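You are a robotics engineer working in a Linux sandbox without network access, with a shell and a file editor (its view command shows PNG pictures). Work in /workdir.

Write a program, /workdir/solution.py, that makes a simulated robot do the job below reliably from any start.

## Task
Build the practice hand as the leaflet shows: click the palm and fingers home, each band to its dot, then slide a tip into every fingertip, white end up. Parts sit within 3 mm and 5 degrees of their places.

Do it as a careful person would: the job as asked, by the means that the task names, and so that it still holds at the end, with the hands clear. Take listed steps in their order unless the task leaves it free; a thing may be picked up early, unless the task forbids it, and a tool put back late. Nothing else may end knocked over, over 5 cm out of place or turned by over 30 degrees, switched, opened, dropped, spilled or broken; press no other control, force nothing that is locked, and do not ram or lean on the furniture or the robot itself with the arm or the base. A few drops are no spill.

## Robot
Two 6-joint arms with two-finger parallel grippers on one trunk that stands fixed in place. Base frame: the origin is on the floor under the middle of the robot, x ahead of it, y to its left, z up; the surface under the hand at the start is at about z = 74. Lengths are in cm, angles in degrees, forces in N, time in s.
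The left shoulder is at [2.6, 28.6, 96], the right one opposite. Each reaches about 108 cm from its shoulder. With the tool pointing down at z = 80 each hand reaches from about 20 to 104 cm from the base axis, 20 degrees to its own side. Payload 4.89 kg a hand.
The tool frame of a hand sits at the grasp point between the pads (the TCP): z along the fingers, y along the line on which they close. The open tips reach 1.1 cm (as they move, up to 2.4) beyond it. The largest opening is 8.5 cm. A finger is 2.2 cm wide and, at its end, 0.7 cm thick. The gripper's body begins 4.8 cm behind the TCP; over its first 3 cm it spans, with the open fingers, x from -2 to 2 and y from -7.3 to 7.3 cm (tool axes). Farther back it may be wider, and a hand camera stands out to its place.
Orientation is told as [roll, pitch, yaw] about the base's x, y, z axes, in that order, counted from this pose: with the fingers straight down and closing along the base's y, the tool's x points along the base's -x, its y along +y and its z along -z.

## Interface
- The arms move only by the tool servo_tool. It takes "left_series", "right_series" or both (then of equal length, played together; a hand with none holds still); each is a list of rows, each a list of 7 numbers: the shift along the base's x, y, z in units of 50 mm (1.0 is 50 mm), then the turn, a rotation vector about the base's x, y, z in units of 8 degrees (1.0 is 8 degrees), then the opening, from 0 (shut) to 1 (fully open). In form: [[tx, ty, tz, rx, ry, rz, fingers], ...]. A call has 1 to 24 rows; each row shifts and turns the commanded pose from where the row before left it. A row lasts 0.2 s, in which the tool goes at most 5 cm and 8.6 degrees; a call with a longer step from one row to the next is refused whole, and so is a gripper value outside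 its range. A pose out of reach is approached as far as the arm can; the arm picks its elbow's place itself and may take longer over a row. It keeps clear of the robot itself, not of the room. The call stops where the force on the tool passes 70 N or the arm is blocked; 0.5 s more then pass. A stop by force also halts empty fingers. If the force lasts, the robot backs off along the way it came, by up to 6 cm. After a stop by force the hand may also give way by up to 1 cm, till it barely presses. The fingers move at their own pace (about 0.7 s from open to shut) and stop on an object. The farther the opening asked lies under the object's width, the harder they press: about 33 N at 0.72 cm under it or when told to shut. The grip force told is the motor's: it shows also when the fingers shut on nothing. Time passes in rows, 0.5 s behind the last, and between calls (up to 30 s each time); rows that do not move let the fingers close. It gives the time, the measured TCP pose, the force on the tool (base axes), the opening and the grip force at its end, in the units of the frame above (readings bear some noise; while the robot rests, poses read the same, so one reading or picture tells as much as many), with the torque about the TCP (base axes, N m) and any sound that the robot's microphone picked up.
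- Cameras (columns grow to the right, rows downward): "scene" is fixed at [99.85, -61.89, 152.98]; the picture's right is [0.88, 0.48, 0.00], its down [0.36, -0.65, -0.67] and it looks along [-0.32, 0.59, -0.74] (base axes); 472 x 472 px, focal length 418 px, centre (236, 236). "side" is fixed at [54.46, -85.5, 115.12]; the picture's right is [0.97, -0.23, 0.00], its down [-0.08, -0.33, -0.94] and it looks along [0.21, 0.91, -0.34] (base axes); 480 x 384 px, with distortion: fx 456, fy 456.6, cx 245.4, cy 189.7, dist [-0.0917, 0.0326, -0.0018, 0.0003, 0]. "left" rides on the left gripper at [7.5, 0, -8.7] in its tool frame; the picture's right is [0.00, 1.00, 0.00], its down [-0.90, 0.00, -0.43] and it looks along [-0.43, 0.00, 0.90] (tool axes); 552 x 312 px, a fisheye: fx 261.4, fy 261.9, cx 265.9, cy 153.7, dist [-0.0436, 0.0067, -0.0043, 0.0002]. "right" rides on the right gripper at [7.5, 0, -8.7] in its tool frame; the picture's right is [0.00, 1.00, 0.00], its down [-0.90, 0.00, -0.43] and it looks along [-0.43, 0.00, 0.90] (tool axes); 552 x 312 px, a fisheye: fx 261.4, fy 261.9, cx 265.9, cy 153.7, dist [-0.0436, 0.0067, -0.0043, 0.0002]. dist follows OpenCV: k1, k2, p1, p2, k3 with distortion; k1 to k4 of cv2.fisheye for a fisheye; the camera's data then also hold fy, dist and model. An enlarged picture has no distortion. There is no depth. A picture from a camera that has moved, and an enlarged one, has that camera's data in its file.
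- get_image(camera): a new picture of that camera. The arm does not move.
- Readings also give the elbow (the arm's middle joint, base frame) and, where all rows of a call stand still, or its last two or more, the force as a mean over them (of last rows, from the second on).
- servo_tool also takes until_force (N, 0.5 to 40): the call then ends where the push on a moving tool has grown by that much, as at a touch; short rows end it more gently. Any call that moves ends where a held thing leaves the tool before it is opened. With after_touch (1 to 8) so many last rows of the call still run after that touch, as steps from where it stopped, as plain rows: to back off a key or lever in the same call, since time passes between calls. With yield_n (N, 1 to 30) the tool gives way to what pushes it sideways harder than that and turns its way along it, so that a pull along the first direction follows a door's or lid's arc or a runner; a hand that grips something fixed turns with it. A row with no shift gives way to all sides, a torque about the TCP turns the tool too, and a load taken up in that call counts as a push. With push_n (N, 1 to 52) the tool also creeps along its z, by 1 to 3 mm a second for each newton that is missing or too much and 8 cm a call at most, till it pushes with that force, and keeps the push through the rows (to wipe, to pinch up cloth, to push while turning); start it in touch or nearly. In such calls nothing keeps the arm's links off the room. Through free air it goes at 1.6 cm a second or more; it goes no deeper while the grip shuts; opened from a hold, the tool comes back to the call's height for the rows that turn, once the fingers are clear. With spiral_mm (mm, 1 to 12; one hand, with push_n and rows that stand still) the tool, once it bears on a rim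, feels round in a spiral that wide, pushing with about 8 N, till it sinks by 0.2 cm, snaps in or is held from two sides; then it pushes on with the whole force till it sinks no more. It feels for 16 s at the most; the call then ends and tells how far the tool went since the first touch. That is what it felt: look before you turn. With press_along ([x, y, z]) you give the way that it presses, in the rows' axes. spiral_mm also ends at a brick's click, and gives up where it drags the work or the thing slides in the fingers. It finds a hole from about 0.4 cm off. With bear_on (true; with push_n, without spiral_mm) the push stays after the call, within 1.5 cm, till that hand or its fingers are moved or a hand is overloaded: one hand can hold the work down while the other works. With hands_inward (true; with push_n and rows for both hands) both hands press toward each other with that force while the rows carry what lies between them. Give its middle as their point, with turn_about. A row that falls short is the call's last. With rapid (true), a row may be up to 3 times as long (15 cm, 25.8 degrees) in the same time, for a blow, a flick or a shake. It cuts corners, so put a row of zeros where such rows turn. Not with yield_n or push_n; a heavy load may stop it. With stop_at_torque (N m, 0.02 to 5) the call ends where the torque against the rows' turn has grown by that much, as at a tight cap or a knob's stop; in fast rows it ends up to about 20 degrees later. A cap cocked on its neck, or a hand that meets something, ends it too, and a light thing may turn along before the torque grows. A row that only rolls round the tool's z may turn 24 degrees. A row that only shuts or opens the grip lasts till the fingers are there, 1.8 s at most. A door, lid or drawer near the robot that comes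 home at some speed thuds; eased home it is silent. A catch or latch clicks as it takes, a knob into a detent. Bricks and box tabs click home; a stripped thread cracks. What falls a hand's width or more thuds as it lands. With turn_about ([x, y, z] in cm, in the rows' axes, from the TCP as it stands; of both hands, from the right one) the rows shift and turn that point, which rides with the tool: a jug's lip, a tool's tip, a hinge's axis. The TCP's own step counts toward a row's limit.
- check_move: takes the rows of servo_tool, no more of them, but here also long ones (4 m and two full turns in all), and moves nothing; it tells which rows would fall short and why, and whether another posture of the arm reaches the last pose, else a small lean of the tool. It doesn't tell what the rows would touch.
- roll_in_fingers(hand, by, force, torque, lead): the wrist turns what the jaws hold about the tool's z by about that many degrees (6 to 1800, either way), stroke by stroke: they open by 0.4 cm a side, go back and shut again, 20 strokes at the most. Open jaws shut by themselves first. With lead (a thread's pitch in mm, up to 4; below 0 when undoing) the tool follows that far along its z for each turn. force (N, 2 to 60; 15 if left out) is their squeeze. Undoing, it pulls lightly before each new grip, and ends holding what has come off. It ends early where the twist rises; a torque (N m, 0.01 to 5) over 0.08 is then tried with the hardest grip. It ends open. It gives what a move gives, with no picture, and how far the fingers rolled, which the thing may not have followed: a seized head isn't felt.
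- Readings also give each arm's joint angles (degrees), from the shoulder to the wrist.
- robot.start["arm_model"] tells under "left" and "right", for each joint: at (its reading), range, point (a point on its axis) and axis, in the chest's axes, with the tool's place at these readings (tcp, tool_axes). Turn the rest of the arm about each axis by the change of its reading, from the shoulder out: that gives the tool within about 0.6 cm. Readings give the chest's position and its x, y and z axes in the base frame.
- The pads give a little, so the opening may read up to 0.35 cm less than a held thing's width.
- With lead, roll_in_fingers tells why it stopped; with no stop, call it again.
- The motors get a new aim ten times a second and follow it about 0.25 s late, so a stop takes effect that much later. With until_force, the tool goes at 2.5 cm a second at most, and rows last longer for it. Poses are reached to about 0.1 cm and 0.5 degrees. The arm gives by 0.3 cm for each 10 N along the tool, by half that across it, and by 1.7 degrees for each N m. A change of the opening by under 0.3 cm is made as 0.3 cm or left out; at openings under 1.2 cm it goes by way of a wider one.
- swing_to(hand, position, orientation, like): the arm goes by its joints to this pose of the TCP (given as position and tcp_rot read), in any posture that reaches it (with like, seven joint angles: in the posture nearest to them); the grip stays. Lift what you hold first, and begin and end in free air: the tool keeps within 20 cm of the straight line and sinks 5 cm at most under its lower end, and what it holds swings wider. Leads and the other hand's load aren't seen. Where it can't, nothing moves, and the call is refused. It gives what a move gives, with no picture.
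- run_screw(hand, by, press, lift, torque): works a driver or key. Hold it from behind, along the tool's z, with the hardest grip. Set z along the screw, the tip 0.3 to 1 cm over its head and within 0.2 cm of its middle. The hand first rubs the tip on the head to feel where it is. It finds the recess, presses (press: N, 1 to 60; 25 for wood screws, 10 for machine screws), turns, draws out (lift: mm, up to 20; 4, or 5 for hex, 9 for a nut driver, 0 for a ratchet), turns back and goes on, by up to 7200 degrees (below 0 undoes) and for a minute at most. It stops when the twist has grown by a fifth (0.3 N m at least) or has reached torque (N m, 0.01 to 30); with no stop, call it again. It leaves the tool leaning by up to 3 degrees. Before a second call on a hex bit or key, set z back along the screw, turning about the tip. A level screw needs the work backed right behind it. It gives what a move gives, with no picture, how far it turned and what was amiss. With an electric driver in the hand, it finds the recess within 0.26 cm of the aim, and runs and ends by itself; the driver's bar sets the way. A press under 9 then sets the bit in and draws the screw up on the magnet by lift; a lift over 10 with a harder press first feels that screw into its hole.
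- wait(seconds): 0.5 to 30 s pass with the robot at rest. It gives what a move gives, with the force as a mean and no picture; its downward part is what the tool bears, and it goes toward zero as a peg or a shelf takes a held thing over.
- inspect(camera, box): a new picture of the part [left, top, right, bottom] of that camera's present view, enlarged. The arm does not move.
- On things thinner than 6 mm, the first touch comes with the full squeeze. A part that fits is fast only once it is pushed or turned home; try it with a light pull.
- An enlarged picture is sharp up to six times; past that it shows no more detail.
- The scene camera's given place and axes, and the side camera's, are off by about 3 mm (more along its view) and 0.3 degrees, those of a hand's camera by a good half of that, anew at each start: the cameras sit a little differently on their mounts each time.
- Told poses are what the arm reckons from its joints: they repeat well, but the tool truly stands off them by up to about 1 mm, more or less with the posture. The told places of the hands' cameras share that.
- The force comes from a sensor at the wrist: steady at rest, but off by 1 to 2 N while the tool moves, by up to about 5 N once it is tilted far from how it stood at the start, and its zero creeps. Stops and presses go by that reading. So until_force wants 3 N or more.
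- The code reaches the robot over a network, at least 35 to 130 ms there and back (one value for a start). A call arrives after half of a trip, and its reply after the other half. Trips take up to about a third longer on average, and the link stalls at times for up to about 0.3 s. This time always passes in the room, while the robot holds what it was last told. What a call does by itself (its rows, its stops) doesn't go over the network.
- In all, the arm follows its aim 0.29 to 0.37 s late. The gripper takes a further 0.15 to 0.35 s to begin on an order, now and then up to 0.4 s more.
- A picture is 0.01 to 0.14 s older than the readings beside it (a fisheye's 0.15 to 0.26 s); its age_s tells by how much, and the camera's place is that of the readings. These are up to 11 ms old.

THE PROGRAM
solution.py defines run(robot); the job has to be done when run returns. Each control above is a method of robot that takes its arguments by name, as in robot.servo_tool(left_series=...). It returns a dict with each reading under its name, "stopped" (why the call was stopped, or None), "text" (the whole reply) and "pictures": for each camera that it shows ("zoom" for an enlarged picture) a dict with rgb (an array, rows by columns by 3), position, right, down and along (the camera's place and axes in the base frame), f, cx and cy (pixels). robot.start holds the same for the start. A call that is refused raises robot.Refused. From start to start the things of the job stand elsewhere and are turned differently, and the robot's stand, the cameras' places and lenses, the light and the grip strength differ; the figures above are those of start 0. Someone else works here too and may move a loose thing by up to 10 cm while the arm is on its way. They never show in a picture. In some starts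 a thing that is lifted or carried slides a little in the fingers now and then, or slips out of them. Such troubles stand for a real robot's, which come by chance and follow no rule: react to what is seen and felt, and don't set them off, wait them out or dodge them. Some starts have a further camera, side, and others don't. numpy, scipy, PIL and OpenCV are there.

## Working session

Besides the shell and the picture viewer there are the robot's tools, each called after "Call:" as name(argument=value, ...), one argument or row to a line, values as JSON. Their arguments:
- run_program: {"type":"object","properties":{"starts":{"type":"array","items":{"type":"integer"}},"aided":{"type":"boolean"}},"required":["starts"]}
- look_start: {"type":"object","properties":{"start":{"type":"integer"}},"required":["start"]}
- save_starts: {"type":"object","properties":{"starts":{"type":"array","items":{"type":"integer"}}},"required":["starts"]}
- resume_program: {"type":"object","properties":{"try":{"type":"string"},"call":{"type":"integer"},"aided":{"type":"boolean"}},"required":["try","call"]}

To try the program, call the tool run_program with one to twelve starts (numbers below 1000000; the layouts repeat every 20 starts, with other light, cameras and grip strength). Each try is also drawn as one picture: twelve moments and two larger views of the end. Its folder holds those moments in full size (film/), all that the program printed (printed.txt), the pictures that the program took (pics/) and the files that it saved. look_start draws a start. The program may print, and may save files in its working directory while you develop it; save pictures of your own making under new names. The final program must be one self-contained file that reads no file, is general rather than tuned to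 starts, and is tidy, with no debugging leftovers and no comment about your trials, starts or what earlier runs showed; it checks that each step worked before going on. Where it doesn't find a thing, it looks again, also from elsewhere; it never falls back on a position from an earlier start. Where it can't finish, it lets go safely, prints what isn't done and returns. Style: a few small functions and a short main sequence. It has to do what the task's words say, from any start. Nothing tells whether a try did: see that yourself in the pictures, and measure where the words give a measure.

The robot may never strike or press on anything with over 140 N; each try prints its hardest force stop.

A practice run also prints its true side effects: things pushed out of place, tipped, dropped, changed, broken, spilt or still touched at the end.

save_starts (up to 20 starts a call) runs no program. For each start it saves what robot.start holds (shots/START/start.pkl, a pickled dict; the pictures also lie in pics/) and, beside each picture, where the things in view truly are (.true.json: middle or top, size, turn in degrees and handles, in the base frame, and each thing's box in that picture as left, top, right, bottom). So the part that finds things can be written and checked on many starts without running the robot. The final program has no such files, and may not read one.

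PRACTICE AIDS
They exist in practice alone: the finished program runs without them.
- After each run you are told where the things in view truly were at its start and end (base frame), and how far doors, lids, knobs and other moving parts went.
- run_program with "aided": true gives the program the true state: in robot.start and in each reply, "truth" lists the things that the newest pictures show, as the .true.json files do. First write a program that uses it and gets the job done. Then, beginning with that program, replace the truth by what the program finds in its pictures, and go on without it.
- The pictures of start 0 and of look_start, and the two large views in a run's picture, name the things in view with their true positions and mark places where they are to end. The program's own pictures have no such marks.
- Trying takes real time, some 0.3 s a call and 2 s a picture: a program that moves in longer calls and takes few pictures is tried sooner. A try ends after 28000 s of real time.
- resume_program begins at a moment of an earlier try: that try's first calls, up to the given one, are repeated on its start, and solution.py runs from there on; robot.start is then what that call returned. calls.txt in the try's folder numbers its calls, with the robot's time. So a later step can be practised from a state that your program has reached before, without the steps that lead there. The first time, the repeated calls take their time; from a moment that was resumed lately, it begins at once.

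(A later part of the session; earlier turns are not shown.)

```bash
cd /workdir; sed -n 621,1200p solution.py
```

```text
        return None

    def line(self, start, target, pace, in_air=False):
        """Poses on the straight way between two poses. In free air, a turn goes the way that the joints allow."""
        step, spin = gap(start, target)
        ends = [self.posture(T, SLACK) for T in (start, target)] if in_air else [None]
        by_joints = all(joints is not None for joints in ends) and (size(spin) > 30 or abs(ends[1] - ends[0])[5] > 180)
        sweep = 1.3 * max(size(spin), abs(ends[1] - ends[0]).max()) if by_joints else size(spin)
        way = []
        for part in np.linspace(0, 1, int(np.ceil(max(size(step) / pace, sweep / (2 * pace)))) + 1)[1:-1]:
            way.append(nudge(start, part * step, part * spin))
            if by_joints:
                way[-1][:3, :3] = self.chain(ends[0] + part * (ends[1] - ends[0]))[0][:3, :3]
        return way + [target]

    def row(self, step=(0, 0, 0), spin=(0, 0, 0)):
        return np.r_[np.array(step) / 5, np.array(spin) / 8, np.clip(self.grip / WIDEST, 0, 1)].tolist()

    def call(self, control, **arguments):
        try:
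            return getattr(self.robot, control)(**arguments)
        except self.robot.Refused as refusal:
            raise Trouble(f"the robot refused: {refusal}") from refusal

    def play(self, rows, **options):
        """Run rows; tells why they were stopped, or None."""
        for i in range(0, len(rows), 24):
            self.note(self.call("servo_tool", **{self.side + "_series": rows[i:i + 24]}, **options))
            if self.reply["stopped"]:
                break
        return self.reply["stopped"]

    def follow(self, way, **options):
        """Go through these poses; a short last row lets the tool land exactly."""
        way = [self.tool, *way]
        step, spin = gap(way[-1], way[-2])
        last = 1 / max(size(step) / 0.4, size(spin) / 1.5, 1)
        way[-1:-1] = [nudge(way[-1], last * step, last * spin)] if last < 0.6 else []
        return self.play([self.row(*gap(a, b)) for a, b in zip(way, way[1:])], **options)

    def move(self, target, pace=4.0, **options):
        return self.follow(self.line(self.tool, target, pace), **options)

        self.grip = opening
        self.play([self.row()] * 2)

    def rest(self):
        self.note(self.call("wait", seconds=0.5))

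    def is_empty(self):
        return self.opening < self.grip + min((self.width - self.grip) / 2, 0.5)

    def boxes(self):
        """The gripper and what it holds."""
        if not self.holds:
            return hand_boxes(self.opening)
        corners = apply(self.in_hand, shape_of(self.holds).corners)
        return np.r_[hand_boxes(self.opening), [[corners.min(0), corners.max(0)]]]

    def load(self):
        """The shape of the held part; the rubber ones give in the grip."""
        shape, tool = shape_of(self.holds), inverse(self.in_hand)
        x, y, z = apply(self.in_hand, shape.skin).T
        between = y[(abs(x) < 1.1) & (abs(z - pad_reach(self.opening) + 1.9) < 1.9)]
        if self.holds not in RUBBER or len(between) < 5:
            return shape
        return shape.squashed(tool[:3, 3], tool[:3, 1], np.clip((self.opening + 0.05) / np.ptp(between), 0.5, 1))

    def picture(self, point, width):
        """An enlarged picture of about this width round a point."""
        centre = apply(inverse(self.tool @ self.mount), [point])
        u, v = fisheye_pixels(self.lens, centre)[0]
        half = max(22, np.arctan(width / 2 / size(centre)) * self.lens["f"])
        rows, columns = self.lens["rgb"].shape[:2]
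        box = np.clip([u - half, v - half, u + half, v + half], 0, [columns, rows] * 2).astype(int)
        if min(box[2:] - box[:2]) < 16:
            raise Trouble("the place to look at is out of the camera's view")
        return self.call("inspect", camera=self.side, box=box.tolist())["pictures"]["zoom"]

    def viewpoint(self, point, bearing, lean, distance):
        """The tool pose whose camera sees the point along a bearing, leaning from straight down."""
        T = turn(Z, bearing) @ turn(Y, 14 - lean) @ DOWN
        return pose(T[:3, :3], point - distance * sight(bearing, lean) - T[:3, :3] @ self.mount[:3, 3])


def sight(bearing, lean):
    return -(turn(Z, bearing) @ turn(Y, -lean))[:3, 2]


# ---------------------------------------------------------------- the bench: what stands where, and moving among it

BERTH = 2.5  # how far a travelling hand stays from things
WALL_SIDE, WALL_BACK, TABLE_FRONT = 59.5, 55.5, -23.0  # from the stand
LEAFLET = np.mgrid[0:12:2, -26:26:2, 0:28:2].reshape(3, -1).T @ [X, Y, Z + X / 4]  # the space that it may take up


class Bench:
    """Both arms and the things on the table."""

    def __init__(self, robot):
        self.left, self.right = Arm(robot, "left"), Arm(robot, "right")
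        self.places = {}  # the poses of the things that are known and not in a hand
        self.built = {}  # the parts that are in place, each with the name of what it sits on
        self.balked = []  # the poses at which a hand has failed to take a part
        self.depth = 18.0  # how far behind the stand the leaflet begins at the earliest

    @property
    def centre(self):
        return self.places["stand"][:3, 3]

    def other(self, arm):
        return self.right if arm is self.left else self.left

    def obstacles(self, arm=None, but=()):
        """Points on all known things; for an arm, also on the other hand."""
        points = [apply(T, shape_of(name).skin) for name, T in self.places.items() if name not in but]
        points.append(LEAFLET + self.centre + self.depth * X if "stand" in self.places else np.zeros((0, 3)))
        if arm:
            points.append(apply(self.other(arm).tool, box_points(self.other(arm).boxes(), 7).reshape(-1, 3)))
        return np.concatenate(points)

    def room(self, boxes, T, points):
        """How far boxes at pose T stay from the points, the table and the walls."""
        corners = apply(T, box_points(boxes)).reshape(-1, 3)
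        walls = (self.centre[:2] + [WALL_BACK, WALL_SIDE] - corners[:, :2]).min() if "stand" in self.places else 5
        return min(box_gap(boxes, T, points), corners[:, 2].min() - TABLE, walls)

    def reaches(self, arm, T, slack=0):
        """Whether an arm can take a pose with its wrist off the wall, the table and the things."""
        joints = arm.posture(T, slack)
        if joints is None:
            return False
        wrist = arm.chain(joints)[1][3:5]
        height = wrist[:, 2].min() - TABLE
        if height < 12 or "stand" in self.places and wrist[:, 1].max() > self.centre[1] + WALL_SIDE - 6.2:
            return False
        return height > 35 or np.linalg.norm(self.obstacles()[::5, None] - wrist, axis=2).min(initial=99) > 9

    def apart(self, arm, T, other_tool=None):
        """Whether an arm at a pose stays clear of the other arm."""
        other = self.other(arm)
        own, joints = arm.posture(T), other.joints if other_tool is None else other.posture(other_tool)
        return np.linalg.norm(arm.spine(own)[:, None] - other.spine(joints), axis=2).min() > 18

    def route(self, arm, target, pace):
        """The legs of a way to a pose: up, across and down, as high as the things in between ask. Where the arm cannot
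        reach so high, the way begins or ends nearer to the robot."""
        boxes, points = arm.boxes(), self.obstacles(arm)
        out, into = (min(0.5, self.room(boxes, T, points)) for T in (arm.tool, target))
        wanted = np.array([out, out, BERTH, into, into])
        needed = np.minimum([out, out, min(out, into), into, into], 0.3)
        best = -np.inf, None
        for backs, rise in itertools.product(itertools.product((0, 8), repeat=2), range(0, 36, 3)):
            height = min(arm.tool[2, 3], target[2, 3]) + rise
            first, last = ([T, shift(-back, 0, 0) @ T, shift(-back, 0, max(0, height - T[2, 3])) @ T]
                           for T, back in zip((arm.tool, target), backs))
            if all(np.allclose(T, stops[0]) or self.reaches(arm, T, slack)
                   for stops, slack in [(first, SLACK), (last, 0)] for T in stops[1:]):
                stops = first + last[::-1]
                legs = [[] if np.allclose(a, b) else arm.line(a, b, pace / 2, True) for a, b in zip(stops, stops[1:])]
                rooms = np.array([min((self.room(boxes, T, points) for T in leg), default=BERTH) for leg in legs])
                if (rooms > needed - 0.15).all() and (rooms - wanted).min() > best[0] + 0.1:
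                    best = (rooms - wanted).min(), legs
            if best[0] > -0.15:
                break
        if best[1] is None:
            raise Trouble(f"the {arm.side} hand has no free way")
        return best[1]

    def go(self, arm, target):
        """Take a hand to a pose, round what is in the way."""
        legs = self.route(arm, target, 2.5 if arm.holds else 4.0)
        way = [T for leg in legs if leg for T in [*leg[1:-1:2], leg[-1], leg[-1]]][:-1]
        stopped = way and arm.follow(way)
        step, spin = gap(arm.tool, target)
        if stopped or size(step) > 1 or size(spin) > 4:
            raise Trouble(f"the {arm.side} hand did not get to its place ({stopped or 'it fell short'})")

    def park(self, arm):
        """Take a hand off to its own side; with a part in it, it stays over the table."""
        place = shift(self.centre + [-8, 20 * arm.outward, 24]) @ DOWN if arm.holds else arm.parking
        if size(gap(arm.tool, place)[0]) > 3:
            self.go(arm, place)

    def view(self, arm, point, width):
        """A picture from where a hand is."""
        picture = arm.picture(point, width)
        hands = np.concatenate([apply(a.tool, box_points(hand_boxes(a.opening)[:9])) for a in (self.left, self.right)])
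        eye = np.array(picture["position"])
        blinds = [box for box in hands if size(box.mean(0) - eye) < size(point - eye) + 2]
        return View(picture, shift(arm.bias) @ camera_pose(picture) @ arm.lens_error, arm.cast).without(blinds)

    def aim(self, arm, point, distance, wish, others=(), used=()):
        """Let a hand's camera see a point from the nearest new direction (bearing, lean) to a wish that it can take."""
        directions = [d for d in itertools.product(range(-150, 151, 15), (8, 14, 25, 35, 45, 55, 65))
                      if all(angle(sight(*d), sight(*old)) > 12 for old in used)]
        directions.sort(key=lambda d: angle(sight(*d), sight(*wish)) + 0.2 * abs(d[0] - wish[0]))
        points = self.obstacles(arm)
        for hiding, direction in itertools.product((others, ()), directions[:70]):
            T = arm.viewpoint(point, *direction, distance)
            if (visible(point + np.outer([-0.6, 0, 0.6], Y), T @ arm.mount, hiding).all() and self.reaches(arm, T)
                    and self.apart(arm, T) and self.room(arm.boxes(), T, points) > 2):
                self.go(arm, T)
                arm.rest()
                return direction
        return None

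    def look(self, arm, point, width, distance, wishes, others=()):
        """A picture for each wished direction that a hand can come near to."""
        views, used = [], []
        for wish in wishes:
            direction = self.aim(arm, point, distance, wish, others, used)
            if direction:
                views.append(self.view(arm, point, width))
                used.append(direction)
        if not views:
            raise Trouble(f"the {arm.side} hand cannot look there")
        return views


# ---------------------------------------------------------------- finding things

UPRIGHT, FACE_UP, FACE_DOWN = np.eye(4), turn(Y, 90), turn(Y, -90)
END_OVER_END = shift(0, 0, 4) @ turn(X, 180)  # swaps the ends of a tip
TIPS = [f"tip {n}" for n in range(1, 6)]
PARTS = ["palm", "cuff", *FINGERS, *TIPS]
ON_TABLE = (1, 1, 0.1, 0.2, 0.2, 10)  # the spread of a fit for a thing that stands flat
RACKS = {"left": (-5.48, 2.4), "right": (0.05, 1.0)}  # x and z of the seats on each board


def recognise(shape, starts, views, others=(), twists=(0,), spread=(1.0, 15.0), coarse=COARSE):
    """The best fit from several first guesses, each also twisted about its own axis; gives the pose and its merit."""
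    results = []
    for T in starts:
        T = fit(shape, T, views, coarse, spread, by_colour=True)[0]
        results += [fit(shape, T @ turn(Z, twist), views, FINE, spread) for twist in twists]
    if not results:
        return None, 0.0
    T = max(results, key=lambda r: r[1] * colour_match(shape, r[0], views)[0])[0]
    T, share = fit(shape, T, views, FINE[2:], spread, others)
    return T, share * min(1.0, colour_shares(shape, T, views, others).min() / 0.25)


def around(point, radius):
    return point[0] - radius, point[0] + radius, point[1] - radius, point[1] + radius


def within(area, T):
    return area[0] < T[0, 3] < area[1] and area[2] < T[1, 3] < area[3]


def twists_of(name):
    """The turns about its own axis that leave a part's outline much the same."""
    return range(0, 360, 30) if name in FINGERS else (0, 180) if name == "cuff" else (0,)


def nearby(bench, name, T):
    """The known things that may hide a part at pose T."""
    return [(shape_of(n), place) for n, place in bench.places.items()
            if n != name and size(apply(place, shape_of(n).middle) - T[:3, 3]) < shape_of(n).radius + 10]


def seats(bench, name):
    """The poses in its rack that a part may have."""
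    side = "right" if name in TIPS else "left"
    if name in ("cuff", "palm") or side + " board" not in bench.places:
        return []
    taken = [T[:3, 3] for n, T in bench.places.items() if n != name and n in (*FINGERS, *TIPS)]
    slots = [bench.places[side + " board"] @ shift(RACKS[side][0], y, RACKS[side][1]) for y in range(-10, 11, 5)]
    return [T for T in slots if all(size(T[:3, 3] - place) > 1 for place in taken)]


def seat_of(bench, name, T):
    """The seat in which a part at pose T stands, or None."""
    return next((seat for seat in seats(bench, name) if size(gap(T, seat)[0]) < 1.2 and angle(T[:3, 2], Z) < 20), None)


def search(bench, name, views, area):
    """Where in an area the views show a loose part; gives the pose and its merit.
    It is sought in its rack, then lying as it mostly does, then fallen any way onto the table or what stands there."""
    shape, found = shape_of(name), [(None, 0.0)]
    slots = [T for T in seats(bench, name) if within(area, T)]
    for T in best_of([(colour_match(shape, T, views, nearby(bench, name, T))[0], T) for T in slots], 2):
        found.append(recognise(shape, [T], views, nearby(bench, name, T), spread=(0.15, 2.0), coarse=()))
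    known = [(shape_of(n), T) for n, T in bench.places.items() if n != name and n in PARTS]
    covered = [apply(T, other.corners + 0.25 * unit(other.corners - other.middle)) for other, T in known]
    views = [view.without(covered) for view in views]
    usual = [UPRIGHT, FACE_UP, FACE_DOWN] if name in ("cuff", "palm") else [FACE_UP]
    rolls = range(0, 1 if name in FINGERS else 360 if name == "palm" else 180, 45)
< truncated lines 291-305 >
...   for ring in (oval(5.5, 5.5, 1.6), oval(7.3, 7.3, 0.8)))
    return shift(grid[(outer - inner).argmax()])


def calibrate(bench, arm):
    """Learn from the stand how a hand's camera sits on its mount; tells whether the stand showed as it should.
    The left arm's readings settle where the stand is, and the right arm's are brought in line."""
    bench.park(bench.other(arm))
    wishes = [(0, 14), (-75 * arm.outward, 14), (75 * arm.outward, 14), (-45 * arm.outward, 45)]
    views = bench.look(arm, bench.centre + 3 * Z, 13, 25, wishes)
    T, told = bench.places["stand"], views[0].pose
    for _ in range(2):  # which way the stand faces shows clearly only once the views agree
        T, _ = recognise(SHAPES["stand"], [T], views, twists=range(0, 360, 15), spread=ON_TABLE)
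        T, share = fit(SHAPES["stand"], T, views, (0.5, 0.35) + FINE, ON_TABLE, calibrate=True)
    if share < 0.6 or arm is bench.right and size(bench.centre - T[:3, 3]) > 0.6:
        return False
    arm.lens_error = arm.lens_error @ inverse(told) @ views[0].pose
    if arm is bench.left:
        bench.places["stand"] = T
    else:
        arm.bias += bench.centre - T[:3, 3]
        arm.rest()
    return True


def find_stand(bench):
    """Find the stand from high above, and set both hands' cameras right by it."""
    for spot in [(68, 5), (60, 5), (68, -15), (68, 25)]:
        bench.park(bench.right)
        views = bench.look(bench.left, np.r_[spot, TABLE], 62, 46, [(0, 14)])
        disc = disc_on_mat(views, around(spot, 28))
        T, merit = recognise(SHAPES["stand"], [disc], views, twists=range(0, 360, 45), spread=ON_TABLE)
        if merit > 0.4:
            bench.places["stand"] = T
            if calibrate(bench, bench.left) and calibrate(bench, bench.right):
                return
    raise Trouble("the stand is not to be seen")


def find_board(shape, views, spot):
    """The pose of a board near a spot, and its merit. A fit with only some edges right is tried further along them."""
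    starts = guesses(shape, [shift(0, 0, TABLE)], views, around(spot, 16), 4, yaws=range(-48, 49, 6), step=1)
    spread = (3, 3, *ON_TABLE[2:])
    T, merit = recognise(shape, starts, views, spread=spread, coarse=(4, 3, 2, 1.5, 1, 0.6))
    if T is None:
        return T, merit
    starts = [T @ shift(0, y, 0) for y in range(-6, 7, 2)] + [T @ shift(x, 0, 0) for x in (-2, 2)]
    return recognise(shape, starts, views, spread=spread, coarse=(1.5, 1, 0.6))


def survey(bench, side, wanted, again=0):
    """Look over the table's left (1), middle (0) or right (-1); note anew the wanted parts and those known there."""
    arm, spot = bench.right if side < 0 else bench.left, bench.centre + [-3 if side else -6, 30 * side, 1]
    bench.park(bench.other(arm))
    wishes = [(-30 * arm.outward, 8 + 20 * again), (60 * arm.outward, 25 - 10 * again), (20 * again, 42)]
    views = bench.look(arm, spot, 50, 42, wishes)
    arm.cast = np.median([colour_cast(view.image) for view in views], 0)
    for view in views:
        view.cast = arm.cast
    if side:
        T, merit = find_board(SHAPES[arm.side + " board"], views, spot)
        if merit > 0.45:
            bench.places[arm.side + " board"] = T
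            views += [bench.view(arm, apply(T, [RACKS[arm.side][0], y, 4]), 16) for y in (-6, 6)]
    low, high = (np.repeat(bench.centre[:2] + corner, 2) for corner in ([TABLE_FRONT, -WALL_SIDE], [24, WALL_SIDE]))
    known = [n for n, T in bench.places.items() if n not in bench.built and within(around(spot, 20), T)]
    names = [name for name in PARTS if name in known or name in wanted]
    for name in names:
        bench.places.pop(name, None)
    for name in names:
        T, merit = search(bench, name, views, np.clip(around(spot, 27), low, high))
        if merit > 0.4:
            bench.places[name] = T


def close_views(bench, point, width, distance, others=(), front=None):
    """Pictures of a point by the nearer hand: from all round, or from about the front of a racked part."""
    arm = bench.left if point[1] > bench.centre[1] - 8 else bench.right
    bench.park(bench.other(arm))
    wishes = ([(-40 * arm.outward, 35), (100 * arm.outward, 35), (20 * arm.outward, 8)] if front is None
              else [(front, 45), (front + 70 * arm.outward, 25)])
    return bench.look(arm, point, width, distance, wishes, others)


def comb(bench, name, spot):
    """Look closely over a piece of the table, and note a part if it seems to be there."""
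    T, merit = search(bench, name, close_views(bench, spot, 30, 32), around(spot, 13))
    if merit > 0.3:
        bench.places[name] = T


def levelled(T, seat):
    """A tip's pose set right by what bears it, since pictures tell little of a thin plate's lean:
    it stands square in its slot, or lies flat or on its edge."""
    if seat is not None:
        return pose(seat[:3, :3], [*apply(T, 1.5 * Z)[:2], seat[2, 3]])
    roll = (heading(T[2]) + 45) % 90 - 45
    return T @ turn(Z, roll) if abs(T[2, 2]) < 0.5 and abs(roll) < 25 else T


def ends_swapped(T, views, others):
    """Whether the views show a tip the other way round than pose T has it.
    Its foot should be as pink as its middle, and its top should not."""
    votes = 0.0
    zones = [apply(T, np.mgrid[0:1, -0.3:0.31:0.3, z:z + 0.61:0.3].reshape(3, -1).T) for z in (0.3, 1.7, 3.1)]
    for view in views:
        foot, middle, top = (view.read("pink", p[visible(p + 0.3 * unit(view.pose[:3, 3] - p), view.pose, others)])
                             for p in zones)
        half = np.nansum(middle) / len(zones[1]) / 2
        votes += np.nansum(foot - half) - np.nansum(top - half)
    return votes < -1.5


def examine(bench, name):
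    """Look closely where a part was seen; tells whether it is there, and notes its exact pose."""
    shape, T = shape_of(name), bench.places[name]
    middle, others, racked = apply(T, shape.middle), nearby(bench, name, T), seat_of(bench, name, T) is not None
    views = close_views(bench, middle, 2 * shape.radius + 2, 27, others, heading(T[:3, 0]) if racked else None)
    found = [recognise(shape, [T], views, others, (0,) if racked else twists_of(name), (0.3, 4.0), ())]
    if found[0][1] < 0.62:
        found.append(recognise(shape, [T], views, others, spread=(1.0, 4.0)))
        found.append(search(bench, name, views, around(middle, 5)))
        if found[-1][1] > 0:
            found.append(recognise(shape, [found[-1][0]], views, others, twists_of(name), (0.3, 4.0), ()))
    T, merit = max(found, key=lambda f: f[1])
    twin = name in TIPS and any(size(gap(T, bench.places[n])[0]) < 0.7 for n in bench.built if n in TIPS)
    if merit < 0.55 - 0.1 * racked or racked and seat_of(bench, name, T) is None or twin:
        del bench.places[name]
        return False
    if name == "cuff":  # its faces differ only by the lead-in of the hole
        T = recognise(shape, [T, T @ shift(0, 0, 2.2) @ turn(X, 180)], views, others, spread=(0.3, 4.0), coarse=())[0]
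    if name in TIPS:
        T = T @ END_OVER_END if ends_swapped(T, views, others) else T
        T = levelled(T, seat_of(bench, name, T))
    sunk = TABLE - 0.07 - apply(T, shape.corners)[:, 2].min()
    bench.places[name] = shift(0, 0, max(0, sunk)) @ T
    if abs(middle[1] - bench.centre[1]) < 28:
        bench.depth = max(bench.depth, apply(T, shape.corners)[:, 0].max() + 3 - bench.centre[0])
    return True


def find(bench, name):
    """Make sure where a loose part is: look where it was, then over the whole table, then closely piece by piece."""
    first = -1 if name in TIPS else 1
    wide = [functools.partial(survey, bench, side, [name], again) for again in (0, 1) for side in (first, 0, -first)]
    close = [functools.partial(comb, bench, name, bench.centre + [x, first * y, 1])
             for y in (20, 40, 0, -20, -40) for x in (-12, 12)]
    for look in [lambda: None, *wide[:3], *close, *wide[3:]]:
        look()
        if name in bench.places and examine(bench, name):
            return
    raise Lost("it is not to be seen")


def follow_stand(bench, arm):
    """See whether the stand has been moved or turned, and take along all that is built on it."""
    old, twists, spread = bench.places["stand"], range(-30, 31, 10), (1, 1, 0.02, 0.02, 0.02, 10)
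    views = bench.look(arm, bench.centre + Z, 36, 40, [(-20 * arm.outward, 35), (-70 * arm.outward, 35)])
    for start in (old, pose(old[:3, :3], [*disc_on_mat(views, around(bench.centre, 13))[:2, 3], old[2, 3]])):
        built = [(shape_of(name), start @ inverse(old) @ bench.places[name]) for name in bench.built]
        T, merit = recognise(SHAPES["stand"], [start], views, built, twists, spread)
        if merit > (0.45 if size(gap(old, T)[0]) > 0.25 else 0.25):
            break
    else:
        raise Trouble("the stand is not to be seen")
    if "palm" in bench.built:  # it hides the post, and tells the turn better than the disc
        palm, unturned = inverse(old) @ bench.places["palm"], pose(old[:3, :3], T[:3, 3])
        seen, merit = recognise(SHAPES["palm"], [unturned @ palm, T @ palm], views, (), twists, spread, coarse=())
        T = seen @ inverse(palm) if merit > 0.4 else unturned
    step, spin = gap(old, T)
    if size(step) > 0.25 or size(spin) > 0.8:
        for name in ("stand", *bench.built):
            bench.places[name] = T @ inverse(old) @ bench.places[name]


# ---------------------------------------------------------------- grips

Grip = collections.namedtuple("Grip", "tool width opening cost builds")  # tool: its pose in the part's frame
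STANDOFF = 5.0  # how far from its grip an open hand looks at a part
AHEAD = 6.0  # how far before its place a held part is looked at


def grip_family(frames, width, depths, builds, tilts=(0,), slides=(0,), margins=(1.4, 0.7)):
    """Grips round frames, each frame with its cost: z is the way in, y the way that the jaws close."""
    grips, ways = [], itertools.product(frames, depths, tilts, slides, margins, (0, 180))
    for (frame, cost), depth, tilt, slide, margin, flip in ways:
        tool = frame @ turn(Y, tilt) @ shift(slide, 0, depth - pad_reach(width)) @ turn(Z, flip)
        cost += 0.25 * abs(depths[0] - depth) + 0.004 * abs(tilt) + 0.1 * abs(slide) + 0.1 * (margins[0] - margin)
        grips.append(Grip(tool, width, min(WIDEST, width + margin), cost, builds))
    return grips


def above(z, y=0.0):
    return shift(0, y, z) @ turn(Z, 90) @ DOWN


def beside(z, roll):
    return shift(0, 0, z) @ turn(Z, roll) @ turn(Y, 90)


def cuff_grips():
    rims = [(beside(1.1, roll) @ turn(Z, 90), 0) for roll in range(0, 360, 90)]
    grips = grip_family(rims, 2.2, (-0.5, -1.0), False)
    for builds, frame in [(True, above(1.1)), (False, above(1.1) @ turn(X, 180))]:
        grips += grip_family([(frame, 0)], 4.6, (0.75, 0.4, 0.1), builds, (0, 20, -20), (0, 0.5, -0.5))
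        grips += grip_family([(frame @ turn(Z, 90), 0.2)], 6.0, (0.75, 0.4, 0.1), builds, (0, 20, -20))
    return grips


def palm_grips():
    top = [(above(7.6, y), 0.1 * abs(y - 0.3)) for y in (0.3, -1.2, 1.8)]
    wrist = [(beside(z, side + roll), 0.008 * abs(roll) + 0.5 * (0.1 - z))
             for side in (0, 180) for roll in range(-30, 31, 10) for z in (0.1, -0.2)]
    return (grip_family(top, 2.9, (1.0,), True, (0, 20, -20), margins=(1.7, 1.0))
            + grip_family(wrist, 5.25, (1.0, 0.6, 0.3), False, (0, 20, -20), margins=(1.2, 0.6)))


def finger_grips(length, radius):
    top, rolls = above(length - BED_LENGTH), range(0, 360, 10)
    shaft = [(beside(z, roll), 0.05 * (z - 1.2)) for roll in rolls for z in (1.2, 0.42 * length)]
    grips = grip_family([(top, 0)], 1.94 * radius, (1.7, 1.2), True, (0, 12, -12), (0, 0.3, -0.3))
    grips += grip_family([(top @ turn(Z, roll), 0.3) for roll in range(30, 180, 30)], 1.94 * radius, (1.7,), False)
    grips += grip_family(shaft, 2.04 * radius, (0.7, 0.45, 0.25), False, (0, 25, -25))
    grips += grip_family([(shift(0, 0, -0.7) @ turn(Z, 90), 0.2)], PEG_KEY[2], (0.45,), False, margins=(1.4,))
    if length + 1.4 < WIDEST - 1:
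        ends = [(beside(length / 2 - 0.7, roll) @ turn(Z, 90), 0) for roll in rolls]
        grips += grip_family(ends, length + 1.37, (0.65,), False, slides=(0, 0.4, -0.4, 0.7, -0.7), margins=(1.4,))
    return grips


def tip_grips():
    edges, faces = [(beside(1.0, side), 0) for side in (0, 180)], [(beside(0.6, side), 0.1) for side in (90, 270)]
    # lying flat, a tip is caught only by the corners of leaning pads; level pads ride up over it
    corners = [(beside(z, side) @ turn(Y, lean) @ shift(np.copysign(1.1, lean), 0, 0),
                0.2 + 0.004 * abs(lean) + 0.1 * abs(z - 1.2))
               for z in (0.6, 1.2, 1.8) for side in (0, 180) for lean in (20, -20, 35, -35)]
    return (grip_family([(above(4.0), 0)], 0.17, (1.1, 0.8), True, (0, 10, -10, 20, -20), (0, 0.35, -0.35), (1.15,))
            + grip_family([(turn(Z, 90), 0.3)], 0.17, (0.8,), False, (0, 10, -10), margins=(1.15,))
            + grip_family(edges, 1.1, (0.9,), False, margins=(1.2,))
            + grip_family(faces, 0.17, (0.25,), False, (0, 15, -15), margins=(1.15,))
            + grip_family(corners, 1.1, (0.3,), False, margins=(1.1, 0.5)))


@functools.cache
def grips_of(name):
    """The grips that fit on a part. Those from above, by its front and back, can build it in."""
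    grips = (cuff_grips() if name == "cuff" else palm_grips() if name == "palm"
             else finger_grips(*FINGERS[name][1:]) if name in FINGERS else tip_grips())
    skin = shape_of(name).skin
    return [g for g in grips if box_gap(hand_boxes(g.opening), g.tool, skin) > 0.12
            and box_gap(hand_boxes(g.width), g.tool, skin) > -0.16]


def goal_of(bench, name):
    """Where a part belongs, the name of what it goes onto, and how deep it goes."""
    if name in ("cuff", "palm"):
        base, offset, depth = ("stand", (0, 0, 1.6), 4.6) if name == "cuff" else ("stand", (0, 0, 3.8), 2.4)
    elif name in FINGERS:
        base, offset, depth = "palm", SOCKETS[name], 1.4
    else:
        base = bench.built.get(name) or next(finger for finger in TIP_ORDER if finger not in bench.built.values())
        offset, depth = (NAIL_BED - SLOT_WIDTH / 2, 0, FINGERS[base][1] - BED_LENGTH - SLOT_DEPTH), SLOT_DEPTH
    return bench.places[base] @ shift(offset), base, depth


def mouth_of(bench, name):
    """A point just over the place where a part begins to go in."""
    goal, _, depth = goal_of(bench, name)
    return apply(goal, [0, 0, 0.6 + (0 if name in FINGERS else depth)])


def build_merit(bench, arm, name, tool, width, points, spare=1.0):
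    """How well a hand can set a part in its place, given its pose in the part's frame; 0 if not at all.
    A plan asks for some spare room and reach, since the part never sits just as planned."""
    goal, _, depth = goal_of(bench, name)
    low, high, front = (goal @ shift(x, 0, z) @ tool for x, z in [(0, 0), (0, depth + 0.6), (-AHEAD, depth + 1.5)])
```

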